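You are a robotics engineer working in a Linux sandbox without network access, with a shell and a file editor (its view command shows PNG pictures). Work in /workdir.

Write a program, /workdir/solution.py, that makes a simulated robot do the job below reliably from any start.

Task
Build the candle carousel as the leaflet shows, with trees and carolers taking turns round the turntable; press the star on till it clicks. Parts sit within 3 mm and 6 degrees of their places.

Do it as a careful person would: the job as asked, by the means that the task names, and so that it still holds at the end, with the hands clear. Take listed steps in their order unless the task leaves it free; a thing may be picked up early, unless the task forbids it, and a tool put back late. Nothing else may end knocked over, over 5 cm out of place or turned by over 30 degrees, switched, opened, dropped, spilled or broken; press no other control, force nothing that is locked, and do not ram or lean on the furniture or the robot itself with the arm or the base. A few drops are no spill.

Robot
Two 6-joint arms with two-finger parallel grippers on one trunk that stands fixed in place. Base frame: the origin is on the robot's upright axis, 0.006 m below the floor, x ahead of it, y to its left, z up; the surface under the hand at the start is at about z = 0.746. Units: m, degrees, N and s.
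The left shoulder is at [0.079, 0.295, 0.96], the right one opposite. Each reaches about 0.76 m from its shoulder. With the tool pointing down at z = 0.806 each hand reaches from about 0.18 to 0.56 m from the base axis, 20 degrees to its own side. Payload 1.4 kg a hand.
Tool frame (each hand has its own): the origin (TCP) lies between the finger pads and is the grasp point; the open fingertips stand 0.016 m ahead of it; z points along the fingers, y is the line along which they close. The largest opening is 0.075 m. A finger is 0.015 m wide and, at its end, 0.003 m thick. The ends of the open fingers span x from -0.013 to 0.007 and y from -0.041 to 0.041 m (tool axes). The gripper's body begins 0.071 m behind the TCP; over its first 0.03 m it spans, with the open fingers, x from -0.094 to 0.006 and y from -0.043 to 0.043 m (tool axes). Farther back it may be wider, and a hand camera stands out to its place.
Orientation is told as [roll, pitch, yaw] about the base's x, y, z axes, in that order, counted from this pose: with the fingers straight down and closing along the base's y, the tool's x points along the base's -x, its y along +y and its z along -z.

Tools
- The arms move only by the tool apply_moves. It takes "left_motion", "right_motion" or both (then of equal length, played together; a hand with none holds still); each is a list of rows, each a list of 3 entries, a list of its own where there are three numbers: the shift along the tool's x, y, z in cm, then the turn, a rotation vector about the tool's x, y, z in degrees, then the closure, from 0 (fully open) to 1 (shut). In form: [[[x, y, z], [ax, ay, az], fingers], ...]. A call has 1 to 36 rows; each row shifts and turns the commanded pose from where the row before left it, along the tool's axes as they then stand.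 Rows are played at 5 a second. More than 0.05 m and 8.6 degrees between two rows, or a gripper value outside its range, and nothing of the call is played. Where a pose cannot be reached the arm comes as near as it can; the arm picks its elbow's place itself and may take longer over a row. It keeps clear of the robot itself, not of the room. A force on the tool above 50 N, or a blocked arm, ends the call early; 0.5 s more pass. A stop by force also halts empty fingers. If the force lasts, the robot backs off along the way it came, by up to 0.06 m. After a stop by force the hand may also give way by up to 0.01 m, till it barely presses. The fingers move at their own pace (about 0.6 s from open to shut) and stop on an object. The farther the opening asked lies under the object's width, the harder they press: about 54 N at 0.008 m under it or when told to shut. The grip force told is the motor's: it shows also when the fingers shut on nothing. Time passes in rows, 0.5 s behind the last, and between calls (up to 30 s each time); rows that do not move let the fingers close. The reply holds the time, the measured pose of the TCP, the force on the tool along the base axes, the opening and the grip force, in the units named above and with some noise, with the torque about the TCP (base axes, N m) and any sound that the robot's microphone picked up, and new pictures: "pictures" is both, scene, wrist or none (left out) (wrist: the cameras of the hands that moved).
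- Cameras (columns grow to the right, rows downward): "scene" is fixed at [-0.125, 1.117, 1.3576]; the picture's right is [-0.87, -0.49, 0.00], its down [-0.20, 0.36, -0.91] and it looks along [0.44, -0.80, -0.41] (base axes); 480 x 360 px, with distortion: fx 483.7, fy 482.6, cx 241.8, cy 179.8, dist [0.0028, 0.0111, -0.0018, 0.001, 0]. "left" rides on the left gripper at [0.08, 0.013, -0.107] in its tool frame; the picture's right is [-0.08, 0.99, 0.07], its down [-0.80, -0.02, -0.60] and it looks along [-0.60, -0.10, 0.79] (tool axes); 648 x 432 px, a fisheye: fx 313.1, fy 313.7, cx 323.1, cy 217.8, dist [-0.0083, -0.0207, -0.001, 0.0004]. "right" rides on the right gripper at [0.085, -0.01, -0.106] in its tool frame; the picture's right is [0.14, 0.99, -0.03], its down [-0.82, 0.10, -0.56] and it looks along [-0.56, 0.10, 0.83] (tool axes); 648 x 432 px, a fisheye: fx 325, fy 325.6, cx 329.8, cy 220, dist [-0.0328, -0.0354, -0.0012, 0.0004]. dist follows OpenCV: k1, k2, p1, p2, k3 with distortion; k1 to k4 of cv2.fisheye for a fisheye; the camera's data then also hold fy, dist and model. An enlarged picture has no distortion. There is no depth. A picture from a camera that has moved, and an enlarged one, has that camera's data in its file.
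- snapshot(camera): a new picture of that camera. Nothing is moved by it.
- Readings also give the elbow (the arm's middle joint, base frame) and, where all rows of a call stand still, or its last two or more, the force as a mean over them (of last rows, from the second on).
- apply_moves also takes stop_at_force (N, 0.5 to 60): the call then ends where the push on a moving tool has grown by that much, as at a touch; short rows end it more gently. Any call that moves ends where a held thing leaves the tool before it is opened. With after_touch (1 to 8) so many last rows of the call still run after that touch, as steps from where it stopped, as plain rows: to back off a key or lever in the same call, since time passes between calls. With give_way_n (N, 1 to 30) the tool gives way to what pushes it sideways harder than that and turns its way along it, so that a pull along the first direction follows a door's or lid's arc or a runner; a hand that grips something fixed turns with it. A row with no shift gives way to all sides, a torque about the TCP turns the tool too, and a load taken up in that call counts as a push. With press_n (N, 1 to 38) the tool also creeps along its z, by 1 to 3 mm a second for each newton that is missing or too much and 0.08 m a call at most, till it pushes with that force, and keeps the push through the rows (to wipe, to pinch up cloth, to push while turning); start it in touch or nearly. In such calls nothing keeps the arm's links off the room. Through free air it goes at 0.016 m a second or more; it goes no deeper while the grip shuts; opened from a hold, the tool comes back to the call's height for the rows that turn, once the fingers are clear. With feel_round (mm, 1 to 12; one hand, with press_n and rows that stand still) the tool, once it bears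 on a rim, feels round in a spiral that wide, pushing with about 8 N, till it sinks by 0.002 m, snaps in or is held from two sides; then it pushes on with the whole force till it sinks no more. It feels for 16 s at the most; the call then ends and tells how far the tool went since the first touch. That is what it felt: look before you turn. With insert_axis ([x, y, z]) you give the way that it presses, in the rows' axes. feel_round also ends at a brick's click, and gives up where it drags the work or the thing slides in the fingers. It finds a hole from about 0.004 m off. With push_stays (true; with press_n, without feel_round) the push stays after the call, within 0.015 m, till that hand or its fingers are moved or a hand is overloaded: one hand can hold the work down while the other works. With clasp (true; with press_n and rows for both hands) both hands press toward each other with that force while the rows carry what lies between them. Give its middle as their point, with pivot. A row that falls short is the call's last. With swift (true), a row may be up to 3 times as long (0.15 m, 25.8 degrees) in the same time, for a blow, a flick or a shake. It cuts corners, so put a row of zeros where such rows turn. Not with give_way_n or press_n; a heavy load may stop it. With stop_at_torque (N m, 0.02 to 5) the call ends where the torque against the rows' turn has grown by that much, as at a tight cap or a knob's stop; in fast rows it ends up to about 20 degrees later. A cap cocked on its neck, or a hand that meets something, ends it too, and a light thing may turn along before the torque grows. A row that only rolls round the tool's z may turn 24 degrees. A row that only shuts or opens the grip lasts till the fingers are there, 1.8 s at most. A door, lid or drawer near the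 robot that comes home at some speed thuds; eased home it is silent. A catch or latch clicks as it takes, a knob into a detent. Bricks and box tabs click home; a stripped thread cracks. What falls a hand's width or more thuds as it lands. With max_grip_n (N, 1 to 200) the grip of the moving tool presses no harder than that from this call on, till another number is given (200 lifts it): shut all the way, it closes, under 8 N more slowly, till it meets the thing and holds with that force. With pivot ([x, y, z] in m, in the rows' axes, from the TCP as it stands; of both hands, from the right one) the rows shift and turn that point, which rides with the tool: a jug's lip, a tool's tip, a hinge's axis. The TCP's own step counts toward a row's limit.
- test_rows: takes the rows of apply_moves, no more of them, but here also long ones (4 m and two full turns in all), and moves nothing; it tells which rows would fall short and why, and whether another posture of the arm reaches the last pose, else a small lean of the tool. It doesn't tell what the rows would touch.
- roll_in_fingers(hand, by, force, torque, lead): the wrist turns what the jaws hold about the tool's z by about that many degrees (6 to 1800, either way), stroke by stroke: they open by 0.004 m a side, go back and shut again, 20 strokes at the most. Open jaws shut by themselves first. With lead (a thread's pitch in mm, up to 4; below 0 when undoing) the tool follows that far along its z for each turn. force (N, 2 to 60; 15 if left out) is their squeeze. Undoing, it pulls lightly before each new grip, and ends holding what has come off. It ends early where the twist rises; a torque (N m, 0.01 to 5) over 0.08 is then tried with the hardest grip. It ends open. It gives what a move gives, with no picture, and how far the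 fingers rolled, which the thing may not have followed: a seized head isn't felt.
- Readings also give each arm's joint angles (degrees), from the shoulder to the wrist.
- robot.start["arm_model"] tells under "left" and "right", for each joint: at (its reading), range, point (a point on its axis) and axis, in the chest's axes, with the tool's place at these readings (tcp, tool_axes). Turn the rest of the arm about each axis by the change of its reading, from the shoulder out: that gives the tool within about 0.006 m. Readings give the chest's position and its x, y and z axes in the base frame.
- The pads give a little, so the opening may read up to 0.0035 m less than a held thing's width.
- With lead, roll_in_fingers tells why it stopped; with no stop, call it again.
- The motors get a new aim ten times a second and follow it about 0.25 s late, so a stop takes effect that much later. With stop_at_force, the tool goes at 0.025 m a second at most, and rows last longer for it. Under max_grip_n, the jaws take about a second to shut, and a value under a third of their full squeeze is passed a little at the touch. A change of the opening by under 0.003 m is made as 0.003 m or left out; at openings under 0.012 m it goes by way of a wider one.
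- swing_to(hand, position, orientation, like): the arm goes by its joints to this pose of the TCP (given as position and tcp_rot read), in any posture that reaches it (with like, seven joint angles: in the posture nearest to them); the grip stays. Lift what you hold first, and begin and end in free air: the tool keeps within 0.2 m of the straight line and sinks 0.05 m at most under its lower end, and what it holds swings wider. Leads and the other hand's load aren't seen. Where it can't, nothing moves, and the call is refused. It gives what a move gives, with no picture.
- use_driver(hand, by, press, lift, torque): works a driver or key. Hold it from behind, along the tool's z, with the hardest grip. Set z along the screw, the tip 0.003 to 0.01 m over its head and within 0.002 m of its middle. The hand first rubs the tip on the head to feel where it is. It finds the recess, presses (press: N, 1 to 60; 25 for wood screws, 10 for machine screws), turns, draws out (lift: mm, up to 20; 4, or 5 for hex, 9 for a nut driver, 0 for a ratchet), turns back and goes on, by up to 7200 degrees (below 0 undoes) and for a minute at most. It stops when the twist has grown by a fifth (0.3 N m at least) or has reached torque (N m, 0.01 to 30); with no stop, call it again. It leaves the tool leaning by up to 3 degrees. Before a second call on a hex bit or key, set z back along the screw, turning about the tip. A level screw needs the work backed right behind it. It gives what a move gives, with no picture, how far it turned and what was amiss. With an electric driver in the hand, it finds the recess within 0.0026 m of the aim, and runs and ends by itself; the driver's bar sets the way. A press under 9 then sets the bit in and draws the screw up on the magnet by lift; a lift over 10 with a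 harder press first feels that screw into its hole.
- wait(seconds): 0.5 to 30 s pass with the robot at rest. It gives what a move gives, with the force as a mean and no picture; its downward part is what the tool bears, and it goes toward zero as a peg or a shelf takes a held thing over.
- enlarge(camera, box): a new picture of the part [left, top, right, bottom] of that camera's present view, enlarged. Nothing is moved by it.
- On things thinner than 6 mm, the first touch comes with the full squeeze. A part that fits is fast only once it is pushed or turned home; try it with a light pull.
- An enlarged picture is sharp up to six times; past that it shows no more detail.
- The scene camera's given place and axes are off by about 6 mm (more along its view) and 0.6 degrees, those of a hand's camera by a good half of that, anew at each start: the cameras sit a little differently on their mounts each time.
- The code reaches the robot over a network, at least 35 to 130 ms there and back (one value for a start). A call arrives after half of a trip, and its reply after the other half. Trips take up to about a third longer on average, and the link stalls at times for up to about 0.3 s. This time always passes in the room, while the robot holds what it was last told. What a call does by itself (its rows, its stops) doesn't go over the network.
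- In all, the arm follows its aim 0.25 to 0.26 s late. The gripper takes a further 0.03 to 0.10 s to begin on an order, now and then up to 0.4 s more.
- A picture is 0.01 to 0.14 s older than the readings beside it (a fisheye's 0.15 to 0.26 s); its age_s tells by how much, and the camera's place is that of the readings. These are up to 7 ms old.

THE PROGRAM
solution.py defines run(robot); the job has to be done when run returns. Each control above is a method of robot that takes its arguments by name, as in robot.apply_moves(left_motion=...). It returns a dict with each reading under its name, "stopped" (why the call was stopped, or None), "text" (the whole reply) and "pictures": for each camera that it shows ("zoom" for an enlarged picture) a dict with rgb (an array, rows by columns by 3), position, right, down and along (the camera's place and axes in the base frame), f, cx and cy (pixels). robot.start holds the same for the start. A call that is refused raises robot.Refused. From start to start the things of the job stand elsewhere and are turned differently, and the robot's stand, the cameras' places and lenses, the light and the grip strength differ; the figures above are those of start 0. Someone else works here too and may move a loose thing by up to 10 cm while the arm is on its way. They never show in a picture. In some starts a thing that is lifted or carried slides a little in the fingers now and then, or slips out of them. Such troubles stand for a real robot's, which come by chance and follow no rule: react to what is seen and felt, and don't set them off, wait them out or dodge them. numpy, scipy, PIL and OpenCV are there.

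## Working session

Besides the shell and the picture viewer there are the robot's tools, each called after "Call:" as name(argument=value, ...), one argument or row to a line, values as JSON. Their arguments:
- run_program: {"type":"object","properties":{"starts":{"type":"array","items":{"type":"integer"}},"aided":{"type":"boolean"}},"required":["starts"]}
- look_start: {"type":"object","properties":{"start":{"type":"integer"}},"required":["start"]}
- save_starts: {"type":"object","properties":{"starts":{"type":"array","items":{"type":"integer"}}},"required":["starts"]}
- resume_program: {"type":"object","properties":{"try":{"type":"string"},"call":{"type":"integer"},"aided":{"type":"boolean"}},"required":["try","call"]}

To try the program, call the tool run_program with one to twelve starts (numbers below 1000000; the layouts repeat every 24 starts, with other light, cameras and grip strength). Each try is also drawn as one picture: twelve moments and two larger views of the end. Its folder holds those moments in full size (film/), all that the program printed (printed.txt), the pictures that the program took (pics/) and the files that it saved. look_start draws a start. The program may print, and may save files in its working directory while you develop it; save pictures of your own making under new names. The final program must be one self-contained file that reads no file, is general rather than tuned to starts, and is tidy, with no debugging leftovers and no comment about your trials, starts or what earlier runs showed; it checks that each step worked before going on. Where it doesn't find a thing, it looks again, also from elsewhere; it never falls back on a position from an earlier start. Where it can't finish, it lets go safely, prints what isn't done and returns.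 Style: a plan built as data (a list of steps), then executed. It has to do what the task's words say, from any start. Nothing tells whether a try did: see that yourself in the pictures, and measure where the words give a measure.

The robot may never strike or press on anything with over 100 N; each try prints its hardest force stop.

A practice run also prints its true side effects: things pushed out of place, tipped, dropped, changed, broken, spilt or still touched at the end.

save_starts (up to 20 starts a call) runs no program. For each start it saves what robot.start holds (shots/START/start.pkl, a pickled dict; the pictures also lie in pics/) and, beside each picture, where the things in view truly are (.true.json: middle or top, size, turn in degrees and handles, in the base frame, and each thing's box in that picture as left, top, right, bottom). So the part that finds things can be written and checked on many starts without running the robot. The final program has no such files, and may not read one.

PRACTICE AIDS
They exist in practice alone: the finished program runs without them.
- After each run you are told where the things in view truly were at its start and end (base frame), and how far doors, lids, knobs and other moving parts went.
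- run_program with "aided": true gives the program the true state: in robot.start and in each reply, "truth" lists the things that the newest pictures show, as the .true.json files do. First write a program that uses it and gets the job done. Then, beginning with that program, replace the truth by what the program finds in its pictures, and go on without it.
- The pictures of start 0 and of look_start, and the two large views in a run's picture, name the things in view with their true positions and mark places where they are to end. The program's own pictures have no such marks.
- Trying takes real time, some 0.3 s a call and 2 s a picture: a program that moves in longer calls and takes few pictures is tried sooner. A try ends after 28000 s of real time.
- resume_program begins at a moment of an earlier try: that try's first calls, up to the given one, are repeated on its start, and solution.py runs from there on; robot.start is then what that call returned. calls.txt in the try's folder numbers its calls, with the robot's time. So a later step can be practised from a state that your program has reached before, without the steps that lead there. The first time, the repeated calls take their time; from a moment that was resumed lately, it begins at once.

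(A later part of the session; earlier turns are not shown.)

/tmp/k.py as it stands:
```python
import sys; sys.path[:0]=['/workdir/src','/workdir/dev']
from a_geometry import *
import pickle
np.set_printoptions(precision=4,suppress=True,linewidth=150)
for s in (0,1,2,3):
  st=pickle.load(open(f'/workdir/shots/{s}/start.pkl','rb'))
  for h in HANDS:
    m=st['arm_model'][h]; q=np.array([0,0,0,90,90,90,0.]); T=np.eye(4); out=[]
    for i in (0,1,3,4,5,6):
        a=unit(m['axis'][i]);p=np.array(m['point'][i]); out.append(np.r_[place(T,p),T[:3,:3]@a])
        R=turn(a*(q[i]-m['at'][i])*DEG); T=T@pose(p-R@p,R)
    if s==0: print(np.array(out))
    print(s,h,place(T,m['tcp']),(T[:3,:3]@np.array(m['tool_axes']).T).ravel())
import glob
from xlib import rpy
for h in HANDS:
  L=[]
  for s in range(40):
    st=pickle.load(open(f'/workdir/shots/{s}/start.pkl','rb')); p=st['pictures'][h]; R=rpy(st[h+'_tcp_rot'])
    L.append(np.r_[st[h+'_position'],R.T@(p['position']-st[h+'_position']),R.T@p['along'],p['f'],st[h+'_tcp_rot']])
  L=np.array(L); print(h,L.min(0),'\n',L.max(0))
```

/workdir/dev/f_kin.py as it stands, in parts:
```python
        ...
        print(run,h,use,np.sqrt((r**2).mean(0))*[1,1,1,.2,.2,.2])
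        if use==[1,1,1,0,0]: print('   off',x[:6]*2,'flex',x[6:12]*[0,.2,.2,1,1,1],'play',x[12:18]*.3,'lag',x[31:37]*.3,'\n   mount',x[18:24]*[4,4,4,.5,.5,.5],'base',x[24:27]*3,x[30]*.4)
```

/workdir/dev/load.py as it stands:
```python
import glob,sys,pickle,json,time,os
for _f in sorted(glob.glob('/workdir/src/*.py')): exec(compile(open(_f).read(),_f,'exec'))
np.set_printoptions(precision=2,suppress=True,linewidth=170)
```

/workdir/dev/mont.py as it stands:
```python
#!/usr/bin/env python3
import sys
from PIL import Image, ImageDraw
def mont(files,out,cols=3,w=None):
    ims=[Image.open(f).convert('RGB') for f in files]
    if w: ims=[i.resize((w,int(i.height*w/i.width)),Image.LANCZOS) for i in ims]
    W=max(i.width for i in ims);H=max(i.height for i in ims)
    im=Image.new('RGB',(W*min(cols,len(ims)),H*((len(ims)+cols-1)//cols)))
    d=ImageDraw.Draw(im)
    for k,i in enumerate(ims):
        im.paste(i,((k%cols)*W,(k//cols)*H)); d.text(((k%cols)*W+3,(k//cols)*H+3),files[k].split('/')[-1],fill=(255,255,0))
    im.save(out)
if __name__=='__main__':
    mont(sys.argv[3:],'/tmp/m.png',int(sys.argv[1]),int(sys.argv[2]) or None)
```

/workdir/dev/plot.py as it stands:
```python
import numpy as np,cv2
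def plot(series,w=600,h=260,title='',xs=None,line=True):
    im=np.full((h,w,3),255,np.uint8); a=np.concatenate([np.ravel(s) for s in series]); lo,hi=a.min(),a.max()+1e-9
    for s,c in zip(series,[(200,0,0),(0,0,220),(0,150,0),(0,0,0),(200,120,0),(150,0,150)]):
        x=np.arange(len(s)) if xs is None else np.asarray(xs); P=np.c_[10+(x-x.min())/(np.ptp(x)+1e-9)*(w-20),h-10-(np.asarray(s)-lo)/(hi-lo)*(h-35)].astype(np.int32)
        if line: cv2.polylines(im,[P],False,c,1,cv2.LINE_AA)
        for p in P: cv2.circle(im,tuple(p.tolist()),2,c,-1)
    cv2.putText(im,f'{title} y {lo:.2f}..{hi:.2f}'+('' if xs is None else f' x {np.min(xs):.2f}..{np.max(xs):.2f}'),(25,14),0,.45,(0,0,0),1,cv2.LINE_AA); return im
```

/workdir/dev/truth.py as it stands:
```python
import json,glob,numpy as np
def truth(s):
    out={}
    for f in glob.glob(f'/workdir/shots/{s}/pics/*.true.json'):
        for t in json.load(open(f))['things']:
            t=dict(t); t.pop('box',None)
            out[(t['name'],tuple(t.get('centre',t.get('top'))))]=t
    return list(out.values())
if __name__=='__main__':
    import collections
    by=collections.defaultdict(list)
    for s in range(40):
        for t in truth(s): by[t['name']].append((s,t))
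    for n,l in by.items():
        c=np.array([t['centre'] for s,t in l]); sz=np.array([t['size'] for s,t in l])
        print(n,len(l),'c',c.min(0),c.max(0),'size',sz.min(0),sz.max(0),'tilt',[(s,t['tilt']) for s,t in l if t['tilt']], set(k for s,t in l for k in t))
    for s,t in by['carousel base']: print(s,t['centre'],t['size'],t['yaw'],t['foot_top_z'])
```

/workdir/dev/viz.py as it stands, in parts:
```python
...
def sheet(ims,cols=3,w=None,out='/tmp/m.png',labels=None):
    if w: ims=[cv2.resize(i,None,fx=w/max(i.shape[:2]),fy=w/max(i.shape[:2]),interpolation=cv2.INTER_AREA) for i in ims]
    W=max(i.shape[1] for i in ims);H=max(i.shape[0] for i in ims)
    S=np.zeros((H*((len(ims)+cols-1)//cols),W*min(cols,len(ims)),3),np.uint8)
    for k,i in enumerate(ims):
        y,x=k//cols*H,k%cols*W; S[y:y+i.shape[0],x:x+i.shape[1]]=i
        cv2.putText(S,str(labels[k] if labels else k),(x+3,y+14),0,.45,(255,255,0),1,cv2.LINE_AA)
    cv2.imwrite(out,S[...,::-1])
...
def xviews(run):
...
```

View /tmp/m1.png

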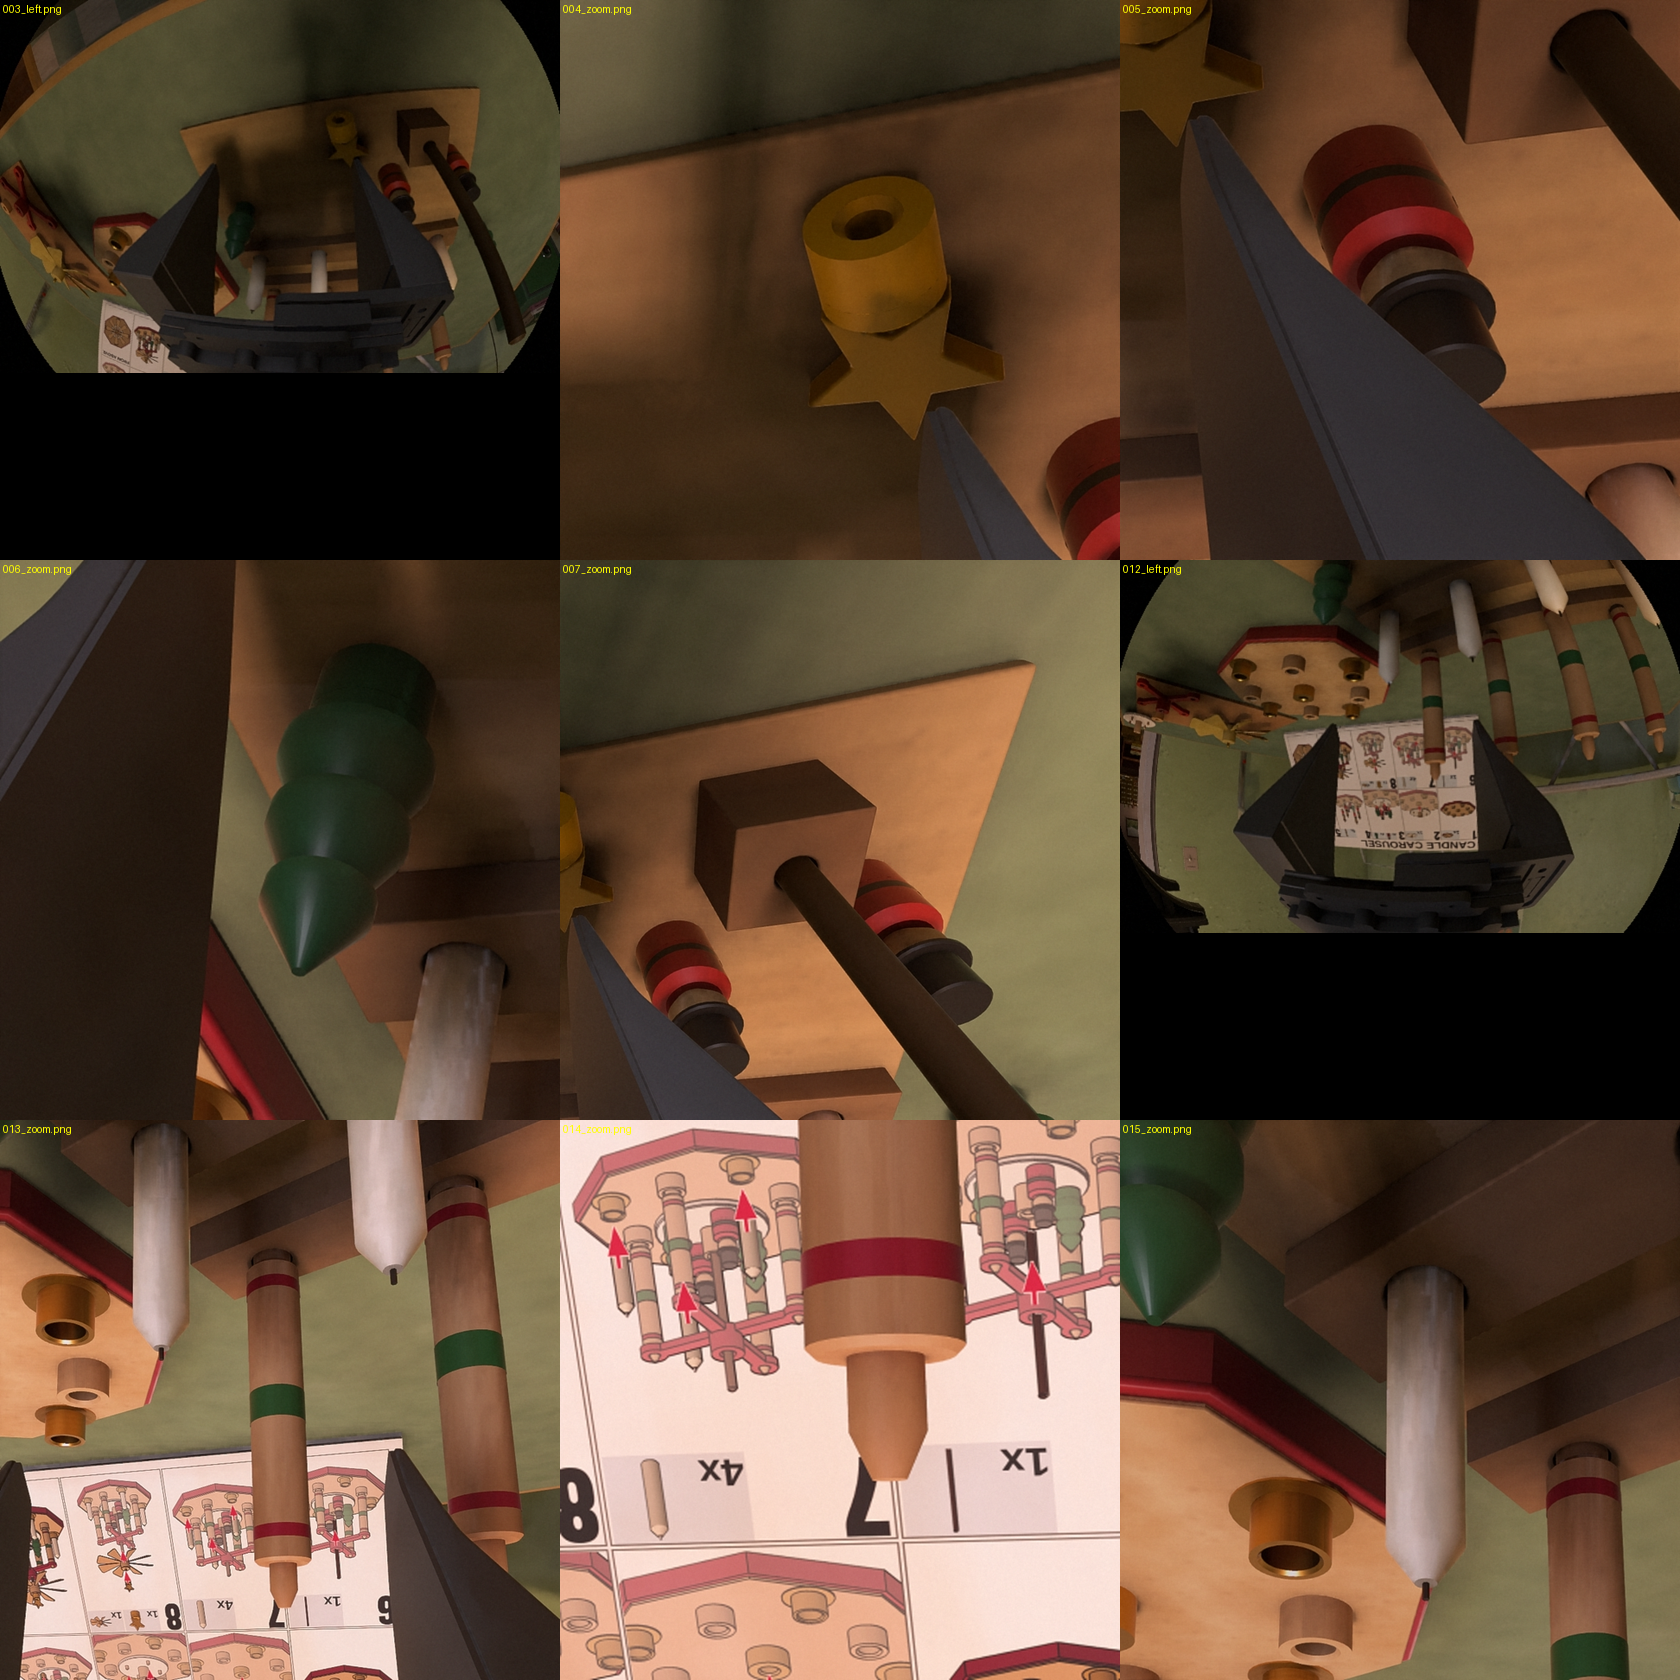

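View /tmp/m2.png

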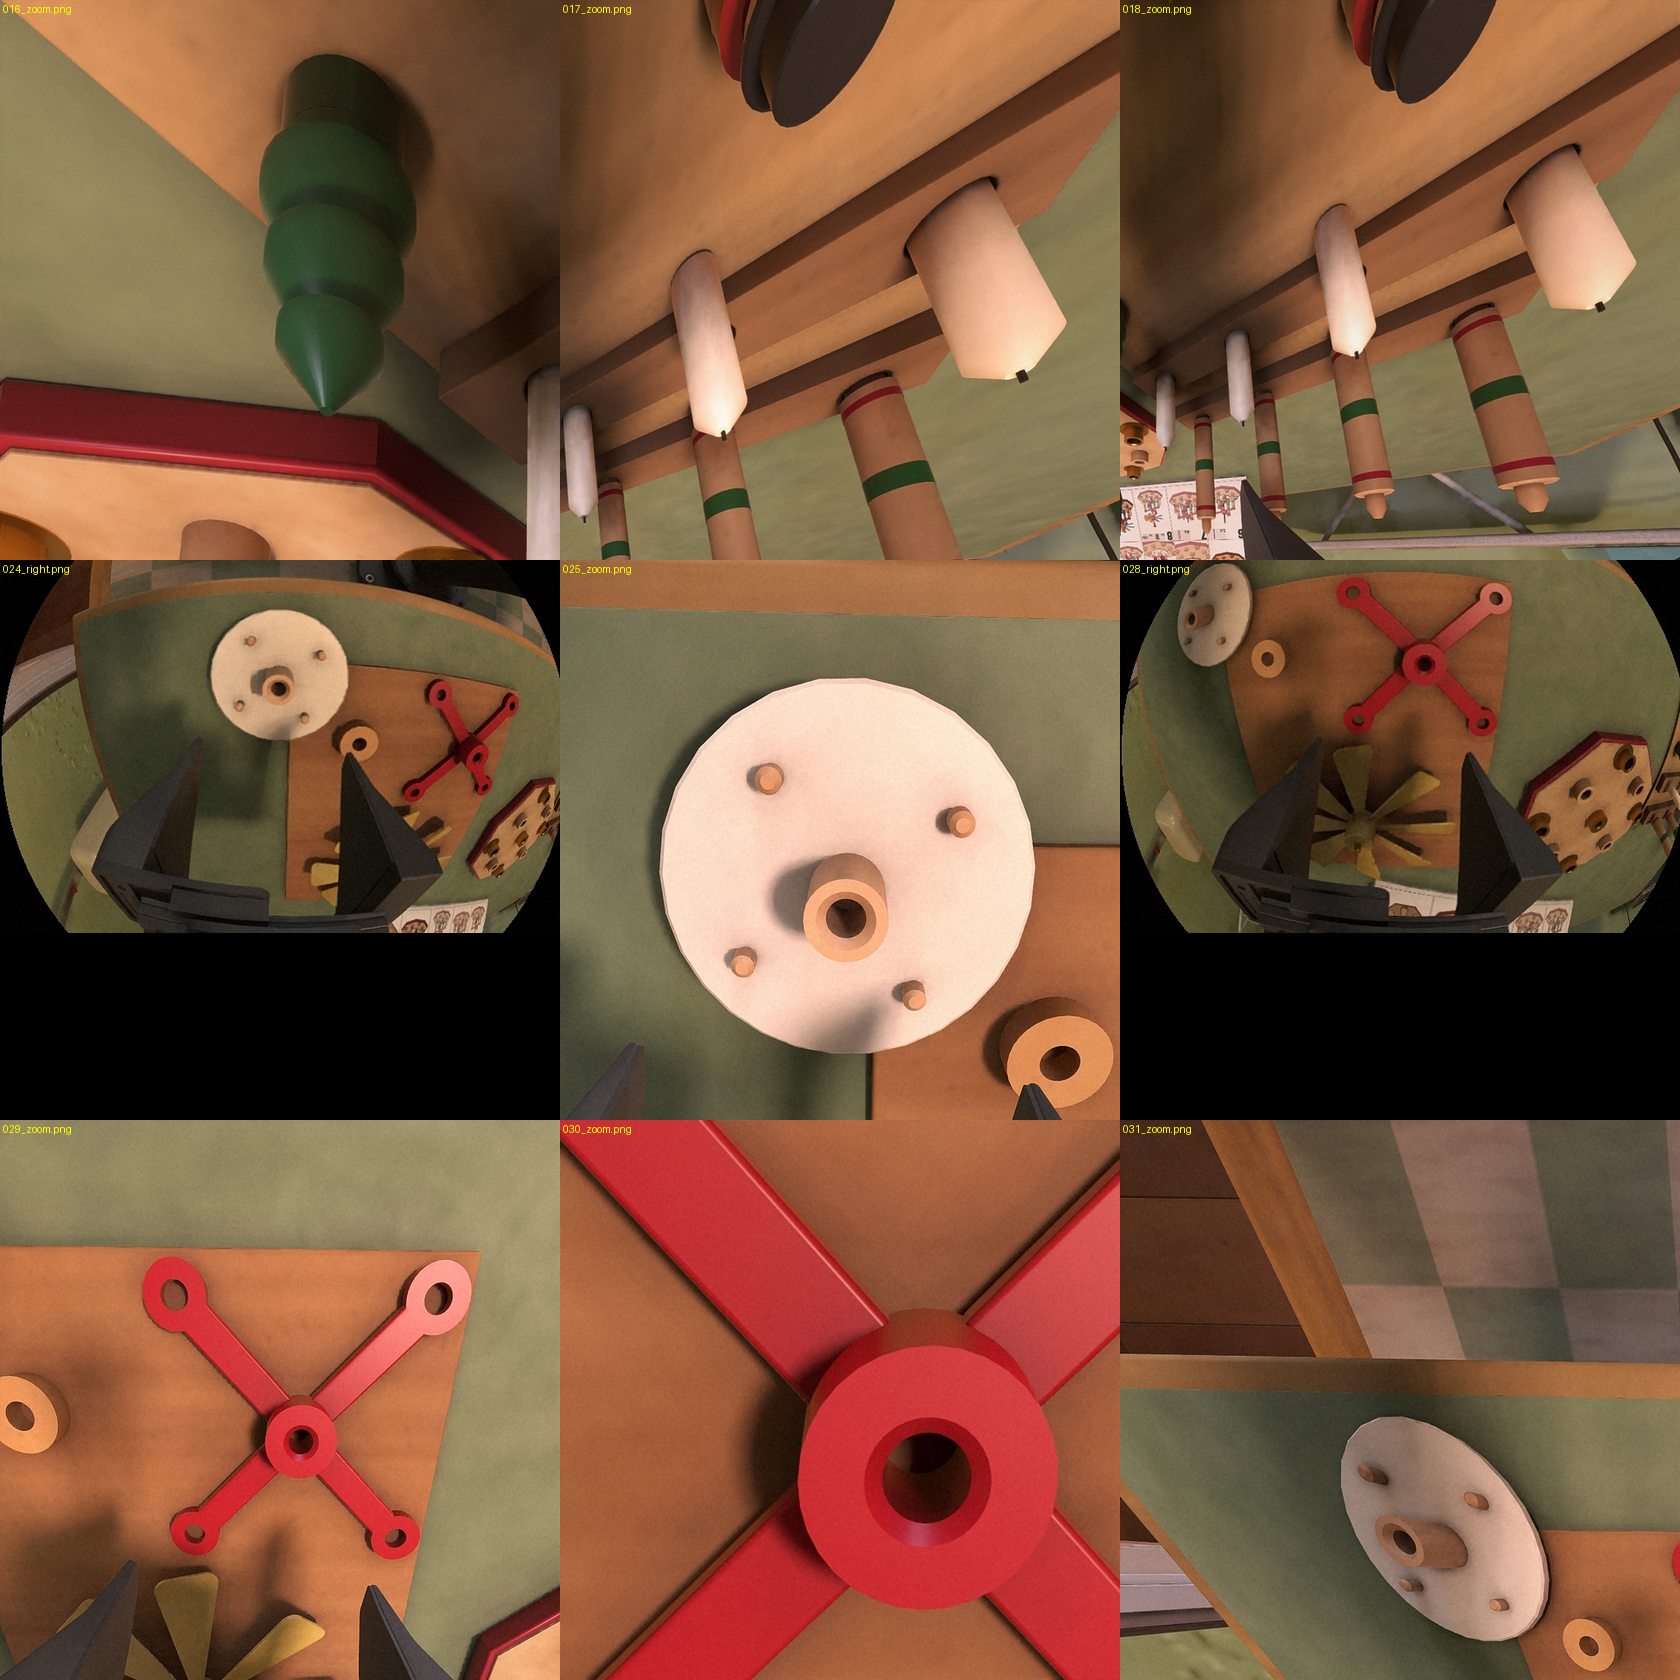

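```bash
cd /workdir/runs/006_start0/pics && /workdir/dev/mont.py 3 560 034_zoom.png 035_zoom.png 043_zoom.png ../../004_start1/pics/003_zoom.png ../../004_start1/pics/004_zoom.png ../../004_start1/pics/005_zoom.png; cd /workdir/dev; python -c "
from truth import *
for t in truth(0): print(t)
for t in truth(20): 
    if 'tree' in t['name'] or 'carol' in t['name']: print(t)
" | cut -c1-330
```

```text
{'name': 'carousel base', 'centre': [0.488, 0.005, 0.762], 'size': [0.215, 0.215, 0.033], 'yaw': -83.0, 'tilt': 0, 'foot_top_z': [0.746, 0.779]}
{'name': 'carousel turntable', 'centre': [0.326, -0.424, 0.768], 'size': [0.098, 0.098, 0.044], 'yaw': 42.0, 'tilt': 0, 'foot_top_z': [0.746, 0.789]}
{'name': 'green fir tree', 'centre': [0.41, 0.41, 0.774], 'size': [0.025, 0.025, 0.057], 'yaw': 41.0, 'tilt': 0, 'foot_top_z': [0.746, 0.803]}
{'name': 'red caroler', 'centre': [0.312, 0.33, 0.778], 'size': [0.022, 0.022, 0.052], 'yaw': 40.0, 'tilt': 0, 'foot_top_z': [0.752, 0.804]}
{'name': 'green fir tree', 'centre': [0.366, 0.155, 0.781], 'size': [0.025, 0.025, 0.057], 'yaw': -83.0, 'tilt': 0, 'foot_top_z': [0.752, 0.809]}
{'name': 'red caroler', 'centre': [0.33, 0.282, 0.778], 'size': [0.022, 0.022, 0.052], 'yaw': 74.0, 'tilt': 0, 'foot_top_z': [0.752, 0.804]}
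{'name': 'carousel pillar', 'centre': [0.464, 0.35, 0.819], 'size': [0.018, 0.018, 0.133], 'yaw': -34.0, 'tilt': 0, 'foot_top_z': [0.752, 0.885]}
{'name': 'carousel candle', 'centre': [0.402, 0.342, 0.788], 'size': [0.015, 0.015, 0.072], 'yaw': -60.0, 'tilt': 0, 'foot_top_z': [0.752, 0.824]}
{'name': 'carousel pillar', 'centre': [0.45, 0.286, 0.819], 'size': [0.018, 0.018, 0.133], 'yaw': 11.0, 'tilt': 0, 'foot_top_z': [0.752, 0.885]}
{'name': 'carousel candle', 'centre': [0.388, 0.274, 0.788], 'size': [0.015, 0.015, 0.072], 'yaw': -7.0, 'tilt': 0, 'foot_top_z': [0.752, 0.824]}
{'name': 'carousel pillar', 'centre': [0.48, 0.231, 0.819], 'size': [0.018, 0.018, 0.133], 'yaw': -39.0, 'tilt': 0, 'foot_top_z': [0.752, 0.885]}
{'name': 'carousel candle', 'centre': [0.418, 0.223, 0.788], 'size': [0.015, 0.015, 0.072], 'yaw': -130.0, 'tilt': 0, 'foot_top_z': [0.752, 0.824]}
{'name': 'carousel pillar', 'centre': [0.488, 0.171, 0.819], 'size': [0.018, 0.018, 0.133], 'yaw': -83.0, 'tilt': 0, 'foot_top_z': [0.752, 0.885]}
{'name': 'carousel candle', 'centre': [0.426, 0.163, 0.788], 'size': [0.015, 0.015, 0.072], 'yaw': -83.0, 'tilt': 0, 'foot_top_z': [0.752, 0.824]}
{'name': 'carousel cross', 'centre': [0.356, -0.237, 0.765], 'size': [0.124, 0.123, 0.025], 'yaw': 98.0, 'tilt': 0, 'foot_top_z': [0.752, 0.777]}
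{'name': 'carousel spindle', 'centre': [0.287, 0.296, 0.833], 'size': [0.008, 0.008, 0.162], 'yaw': -159.0, 'tilt': 0, 'foot_top_z': [0.752, 0.914]}
{'name': 'green fir tree', 'centre': [0.333, 0.517, 0.754], 'size': [0.025, 0.025, 0.058], 'yaw': -3.0, 'tilt': 96, 'foot_top_z': [0.736, 0.772]}
{'name': 'red caroler', 'centre': [0.225, 0.503, 0.754], 'size': [0.022, 0.022, 0.052], 'yaw': 0.0, 'tilt': 90, 'foot_top_z': [0.739, 0.768]}
{'name': 'green fir tree', 'centre': [0.164, 0.478, 0.771], 'size': [0.025, 0.025, 0.058], 'yaw': 151.0, 'tilt': 0, 'foot_top_z': [0.743, 0.8]}
{'name': 'red caroler', 'centre': [0.285, 0.326, 0.775], 'size': [0.022, 0.022, 0.052], 'yaw': 169.0, 'tilt': 0, 'foot_top_z': [0.749, 0.801]}
```

View /tmp/m.png

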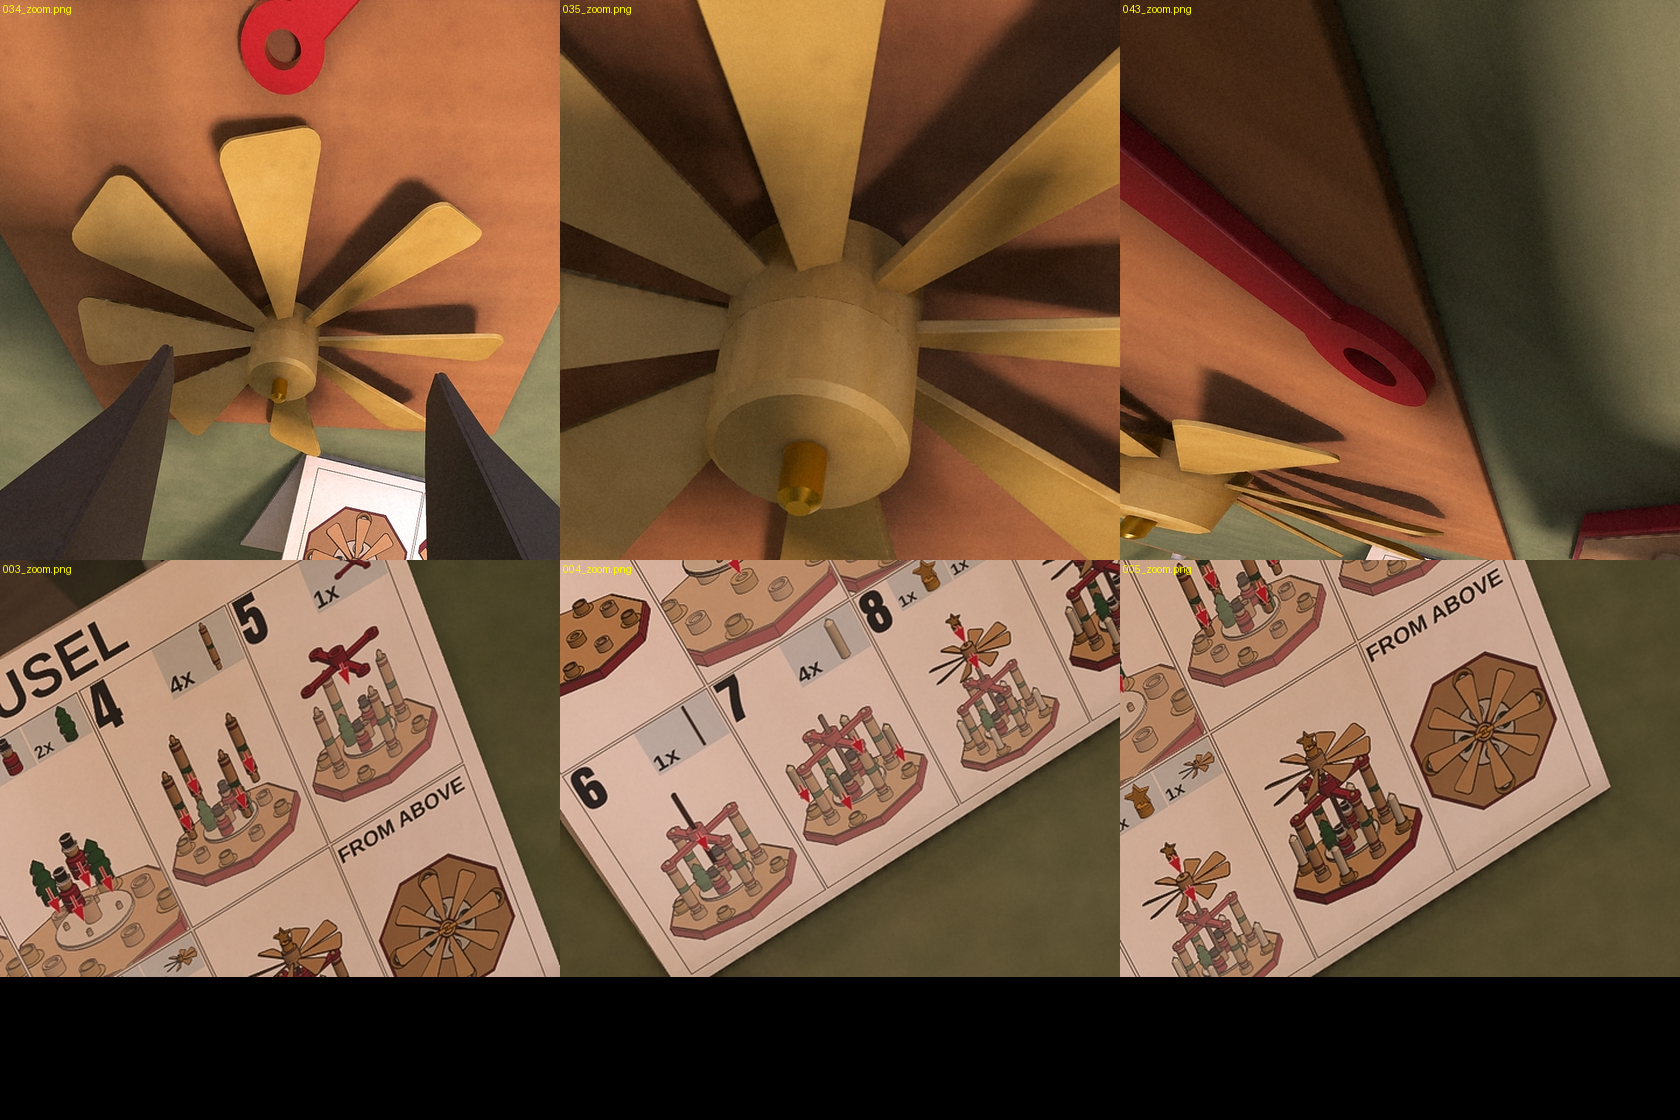

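```bash
cd /workdir/dev && cat > f_hand.py <<'E'
from viz import *
log,V=xviews('007_start0')
P=[p for p in V if p.hand=='right' and p.call>141 and p.zoom]
print([p.call for p in P])
ims=[]
for p in P[::2]:
    im=np.clip(255*(p.rgb/255.)**.55,0,255).astype(np.uint8)[::-1,::-1]; ims.append(im)
sheet(ims,3,560)
print(log[0][2].keys()); print({k:v for k,v in log[0][2]['pictures']['left'].items() if k!='rgb'})
for n,k,r,c in log[140:]:
    if n=='enlarge': print({k:v for k,v in r['pictures']['zoom'].items() if k!='rgb'},k,r['text']); break
print(log[-3][2]['text'])
E
python f_hand.py
```

```text
[144, 145, 148, 149, 152, 153]
dict_keys(['stopped', 'text', 'time', 'left_position', 'left_tcp_rot', 'left_contact_force', 'left_torque', 'left_opening', 'left_grip_force', 'left_joint angles', 'left_elbow', 'right_position', 'right_tcp_rot', 'right_contact_force', 'right_torque', 'right_opening', 'right_grip_force', 'right_joint angles', 'right_elbow', 'chest position', 'chest axes', 'truth', 'pictures', 'arm_model'])
{'position': array([0.24, 0.24, 1.07]), 'right': array([ 0.08,  0.99, -0.07]), 'down': array([ 0.8 , -0.02,  0.6 ]), 'along': array([ 0.59, -0.1 , -0.8 ]), 'f': 313.1, 'cx': 323.1, 'cy': 217.8, 'fy': 313.7, 'dist': array([-0.01, -0.02, -0.  ,  0.  ]), 'model': 'fisheye', 'age_s': 0.21}
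{'position': array([ 0.33, -0.33,  0.97]), 'right': array([-0.98,  0.18, -0.12]), 'down': array([-0.14, -0.13,  0.98]), 'along': array([0.16, 0.97, 0.15]), 'f': 621.7, 'cx': 242.9, 'cy': 288.7, 'age_s': 0.198} {'camera': 'right', 'box': [221, 94, 498, 371]} 1.91 times; it has an f, cx and cy of its own
time: 151.8
left_position: [0.3011, 0.4207, 1.019]
left_tcp_rot: [0.0, -10.2, 0.1]
left_contact_force: [-0.4, -0.2, -0.8]
left_torque: [0.02, -0.03, 0.03]
left_opening: 0.0748
left_grip_force: 0.1
left_joint angles: [-25.3, 0.3, 0.0, 94.5, 76.0, 85.7, -24.9]
left_elbow: [0.0789, 0.3089, 1.2238]
right_position: [0.3438, -0.0458, 0.7862]
right_tcp_rot: [-0.2, -4.9, 53.8]
right_contact_force: [1.4, 1.7, 0.7]
right_torque: [0.2, 0.12, -0.25]
right_opening: 0.0216
right_grip_force: 32.1
right_joint angles: [42.8, 39.9, 0.0, 95.6, 39.6, 89.3, -11.0]
right_elbow: [0.199, -0.1712, 1.1619]
right joints allow a turn about the tool's z of: [130.0, -110.0]
chest position: [-0.0001, -0.0002, 0.9599]
chest axes: [[1.0, 0.0, 0.0], [0.0, 1.0, 0.0], [0.0, 0.0, 1.0]]
```

View /tmp/m.png

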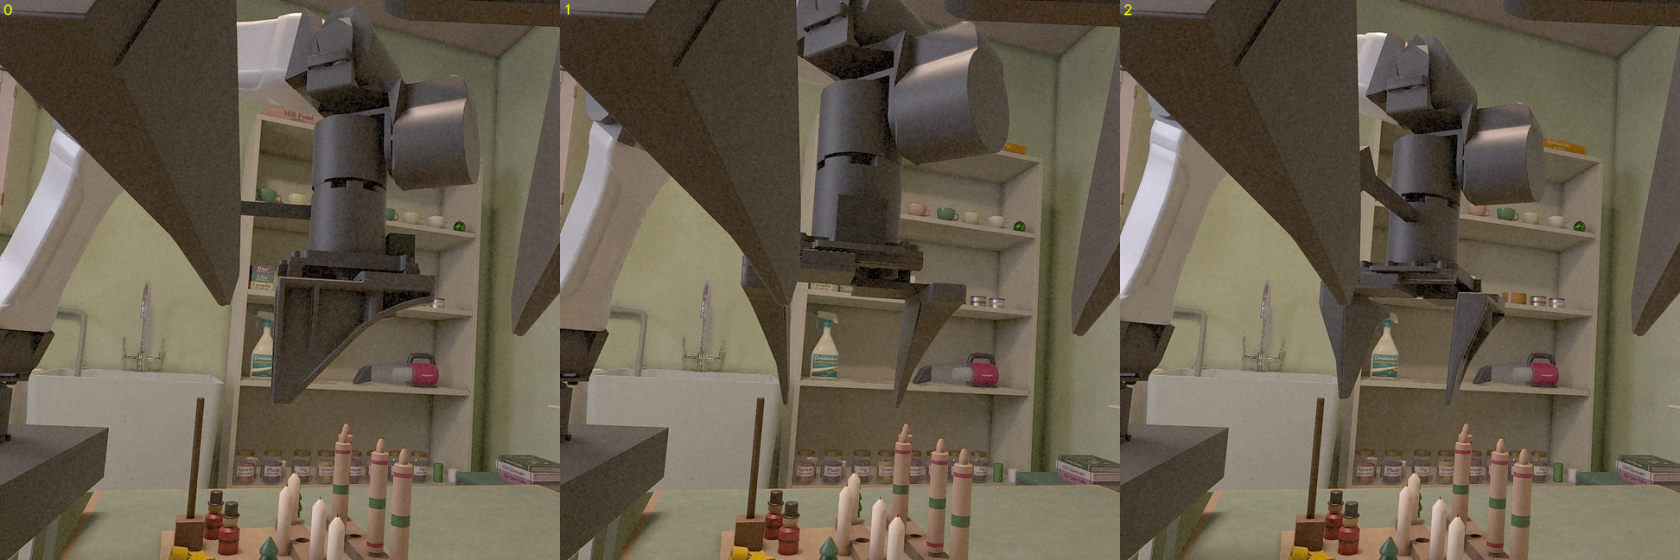

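```bash
cd /workdir/dev && sed -e 's/for use in (.*/for use in ([1,0,0,0,0],[1,1,1,0,0]):/' -e 's/if use==\[1,1,1,0,0\]: print/print/' f_kin.py > /tmp/k.py && cp /tmp/k.py k_tmp.py && time python k_tmp.py; rm k_tmp.py; cat f_fric.py
```

```text
007_start0 left [1, 0, 0, 0, 0] [0.95 0.49 0.53 0.1  0.11 0.08]
   off [ 0.06 -0.7   0.37 -1.51 -1.04 -1.77] flex [-0.    0.06  0.02  0.22  0.88  0.  ] play [ 0.  0. -0. -0.  0.  0.] lag [0. 0. 0. 0. 0. 0.] 
   mount [-1.09 -0.88 -0.92  0.08  0.64  0.14] base [ 2.5  -1.83 -2.08] -0.07948937453545017
007_start0 left [1, 1, 1, 0, 0] [0.71 0.51 0.45 0.08 0.07 0.09]
   off [-0.05 -0.52  0.18 -1.53 -0.94 -1.6 ] flex [-0.    0.05  0.04  0.31 -0.34  0.  ] play [ 0.   -0.01  0.    0.11  0.23  0.  ] lag [-0.09 -0.01 -0.04 -0.   -0.09  0.02] 
   mount [-1.38 -0.88 -0.3   0.02  0.51  0.11] base [ 2.31 -1.83 -1.73] -0.3880894485215852
007_start0 right [1, 0, 0, 0, 0] [1.29 1.18 1.04 0.15 0.16 0.1 ]
   off [ 0.2   1.08 -0.91  3.58 -2.79 -0.77] flex [-0.    0.03 -0.18  0.53  0.19  0.  ] play [-0. -0.  0. -0. -0. -0.] lag [0. 0. 0. 0. 0. 0.] 
   mount [ 0.32 -0.97  2.25  0.1   0.48 -0.01] base [-4.62 -2.67 -4.56] 1.057395249421768
007_start0 right [1, 1, 1, 0, 0] [0.56 1.09 0.94 0.17 0.09 0.09]
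   off [ 0.21  1.83 -1.89  3.63 -2.75 -0.63] flex [-0.    0.01 -0.08  0.52  0.14 -0.  ] play [-0.    0.04 -0.04 -0.1   0.    0.  ] lag [-0.22 -0.04 -0.04 -0.02 -0.03 -0.02] 
   mount [-1.19 -0.79  1.09  0.06  0.47 -0.02] base [-2.36 -1.15 -3.38] 0.6660498968802385
007_start1 left [1, 0, 0, 0, 0] [1.08 0.59 0.6  0.12 0.23 0.21]
   off [ 0.41  0.03 -0.35  2.49 -0.15 -1.47] flex [-0.    0.04 -0.    0.9   2.02 -0.  ] play [-0. -0.  0. -0. -0. -0.] lag [0. 0. 0. 0. 0. 0.] 
   mount [-2.95  4.2   2.37 -0.39  0.45 -0.06] base [-7.53  3.27 -2.63] 0.11845701999758465
007_start1 left [1, 1, 1, 0, 0] [1.02 0.52 0.63 0.13 0.14 0.18]
   off [ 0.25 -0.12 -0.23  2.31 -0.02 -1.32] flex [-0.    0.08 -0.03  1.11  0.73  0.  ] play [ 0.   -0.   -0.01 -0.05  0.16 -0.  ] lag [-0.12 -0.1  -0.03  0.03 -0.07 -0.25] 
   mount [-3.31  4.3   2.5  -0.41  0.45 -0.08] base [-6.71  2.87 -3.31] 0.04543402957089707
007_start1 right [1, 0, 0, 0, 0] [0.66 0.4  0.49 0.09 0.12 0.14]
   off [-0.6  -0.32 -0.05  1.24  0.04  0.41] flex [ 0.    0.03  0.12  0.45  1.08 -0.  ] play [ 0. -0.  0.  0.  0. -0.] lag [0. 0. 0. 0. 0. 0.] 
   mount [-0.85  0.39  1.68 -0.06  0.18 -0.05] base [-4.34 -3.05 -2.61] 0.33531033400134347
007_start1 right [1, 1, 1, 0, 0] [0.54 0.3  0.41 0.09 0.07 0.09]
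   off [-0.68 -0.44 -0.14  1.25  0.1   0.42] flex [0.   0.04 0.13 0.37 0.1  0.  ] play [ 0.   -0.01 -0.    0.02  0.17  0.  ] lag [-0.1  -0.02  0.01 -0.   -0.03 -0.12] 
   mount [-1.    0.47  1.33 -0.04  0.2  -0.05] base [-4.39 -2.98 -2.42] 0.33993380528575884
007_start5 left [1, 0, 0, 0, 0] [0.95 0.74 0.61 0.19 0.17 0.15]
   off [-0.07  0.23  1.24 -1.18  0.52 -0.17] flex [ 0.   -0.01 -0.19  0.62  2.03  0.  ] play [-0. -0. -0.  0. -0.  0.] lag [0. 0. 0. 0. 0. 0.] 
   mount [ 1.98 -2.78 -1.23  0.01 -0.25  0.11] base [ 2.86 -1.33 -3.71] -0.19449828235239608
007_start5 left [1, 1, 1, 0, 0] [0.5  0.6  0.45 0.15 0.14 0.14]
   off [-0.19 -0.18  1.08 -0.64  0.63 -0.12] flex [-0.    0.04 -0.22  0.96  0.44 -0.  ] play [ 0.   -0.    0.02 -0.04  0.33 -0.  ] lag [-0.13 -0.05  0.06 -0.15 -0.12 -0.15] 
   mount [ 2.27 -2.65 -0.62  0.01 -0.34  0.1 ] base [ 2.9  -1.22 -2.72] 0.015732650531408054
007_start5 right [1, 0, 0, 0, 0] [1.13 0.9  0.64 0.1  0.27 0.28]
   off [-0.02  0.06 -0.12  1.93 -1.74 -0.83] flex [0.   0.01 0.1  0.91 1.81 0.  ] play [-0.  0.  0. -0. -0.  0.] lag [0. 0. 0. 0. 0. 0.] 
   mount [-2.71  0.22  6.83  0.29  0.21  0.06] base [-5.59 -3.41 -4.12] 0.5624857966597765
007_start5 right [1, 1, 1, 0, 0] [1.04 0.78 0.59 0.1  0.18 0.19]
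   off [-0.17  0.9  -1.52  1.97 -1.67 -0.58] flex [-0.   -0.01  0.27  0.72  0.52  0.  ] play [ 0.    0.02 -0.03 -0.08  0.23 -0.  ] lag [-0.21 -0.04 -0.02 -0.04 -0.08 -0.12] 
   mount [-3.96  0.58  4.67  0.28  0.17  0.04] base [-3.3  -1.72 -3.  ] 0.22042531525286782
from viz import *
from plot import plot
log=pickle.load(open('/workdir/runs/005_start0/log.pkl','rb')); h='right'
C=[];Q=[]
for n,k,r,cmd in log[4:]:
    if n=='apply_moves': C.append(joints_for(h,pose(*cmd[h]))[0]/DEG); Q.append(joints_for(h,read_tool(r,h))[0]/DEG)
C=np.array(C);Q=np.array(Q)
sheet([plot([C[:,j],Q[:,j]],title=str(j)) for j in range(6)],cols=2)
for run in ('007_start0','007_start1','007_start5'):
  log=pickle.load(open(f'/workdir/runs/{run}/log.pkl','rb'))
  for h in HANDS:
    E=np.array([(joints_for(h,pose(*cmd[h]))[0]-joints_for(h,read_tool(r,h))[0])/DEG for n,k,r,cmd in log[1:141] if h+'_motion' in k]); print(run,h,E.mean(0),E.std(0))
print(E[::3])
real	0m8.096s
user	0m11.753s
sys	0m0.033s
```

```bash
cd /workdir/shots && /workdir/dev/mont.py 4 480 $(for s in 2 3 4 6 9 13 18 20; do echo $s/pics/000_left.png $s/pics/000_right.png; done)
```

```text
(no output)
```

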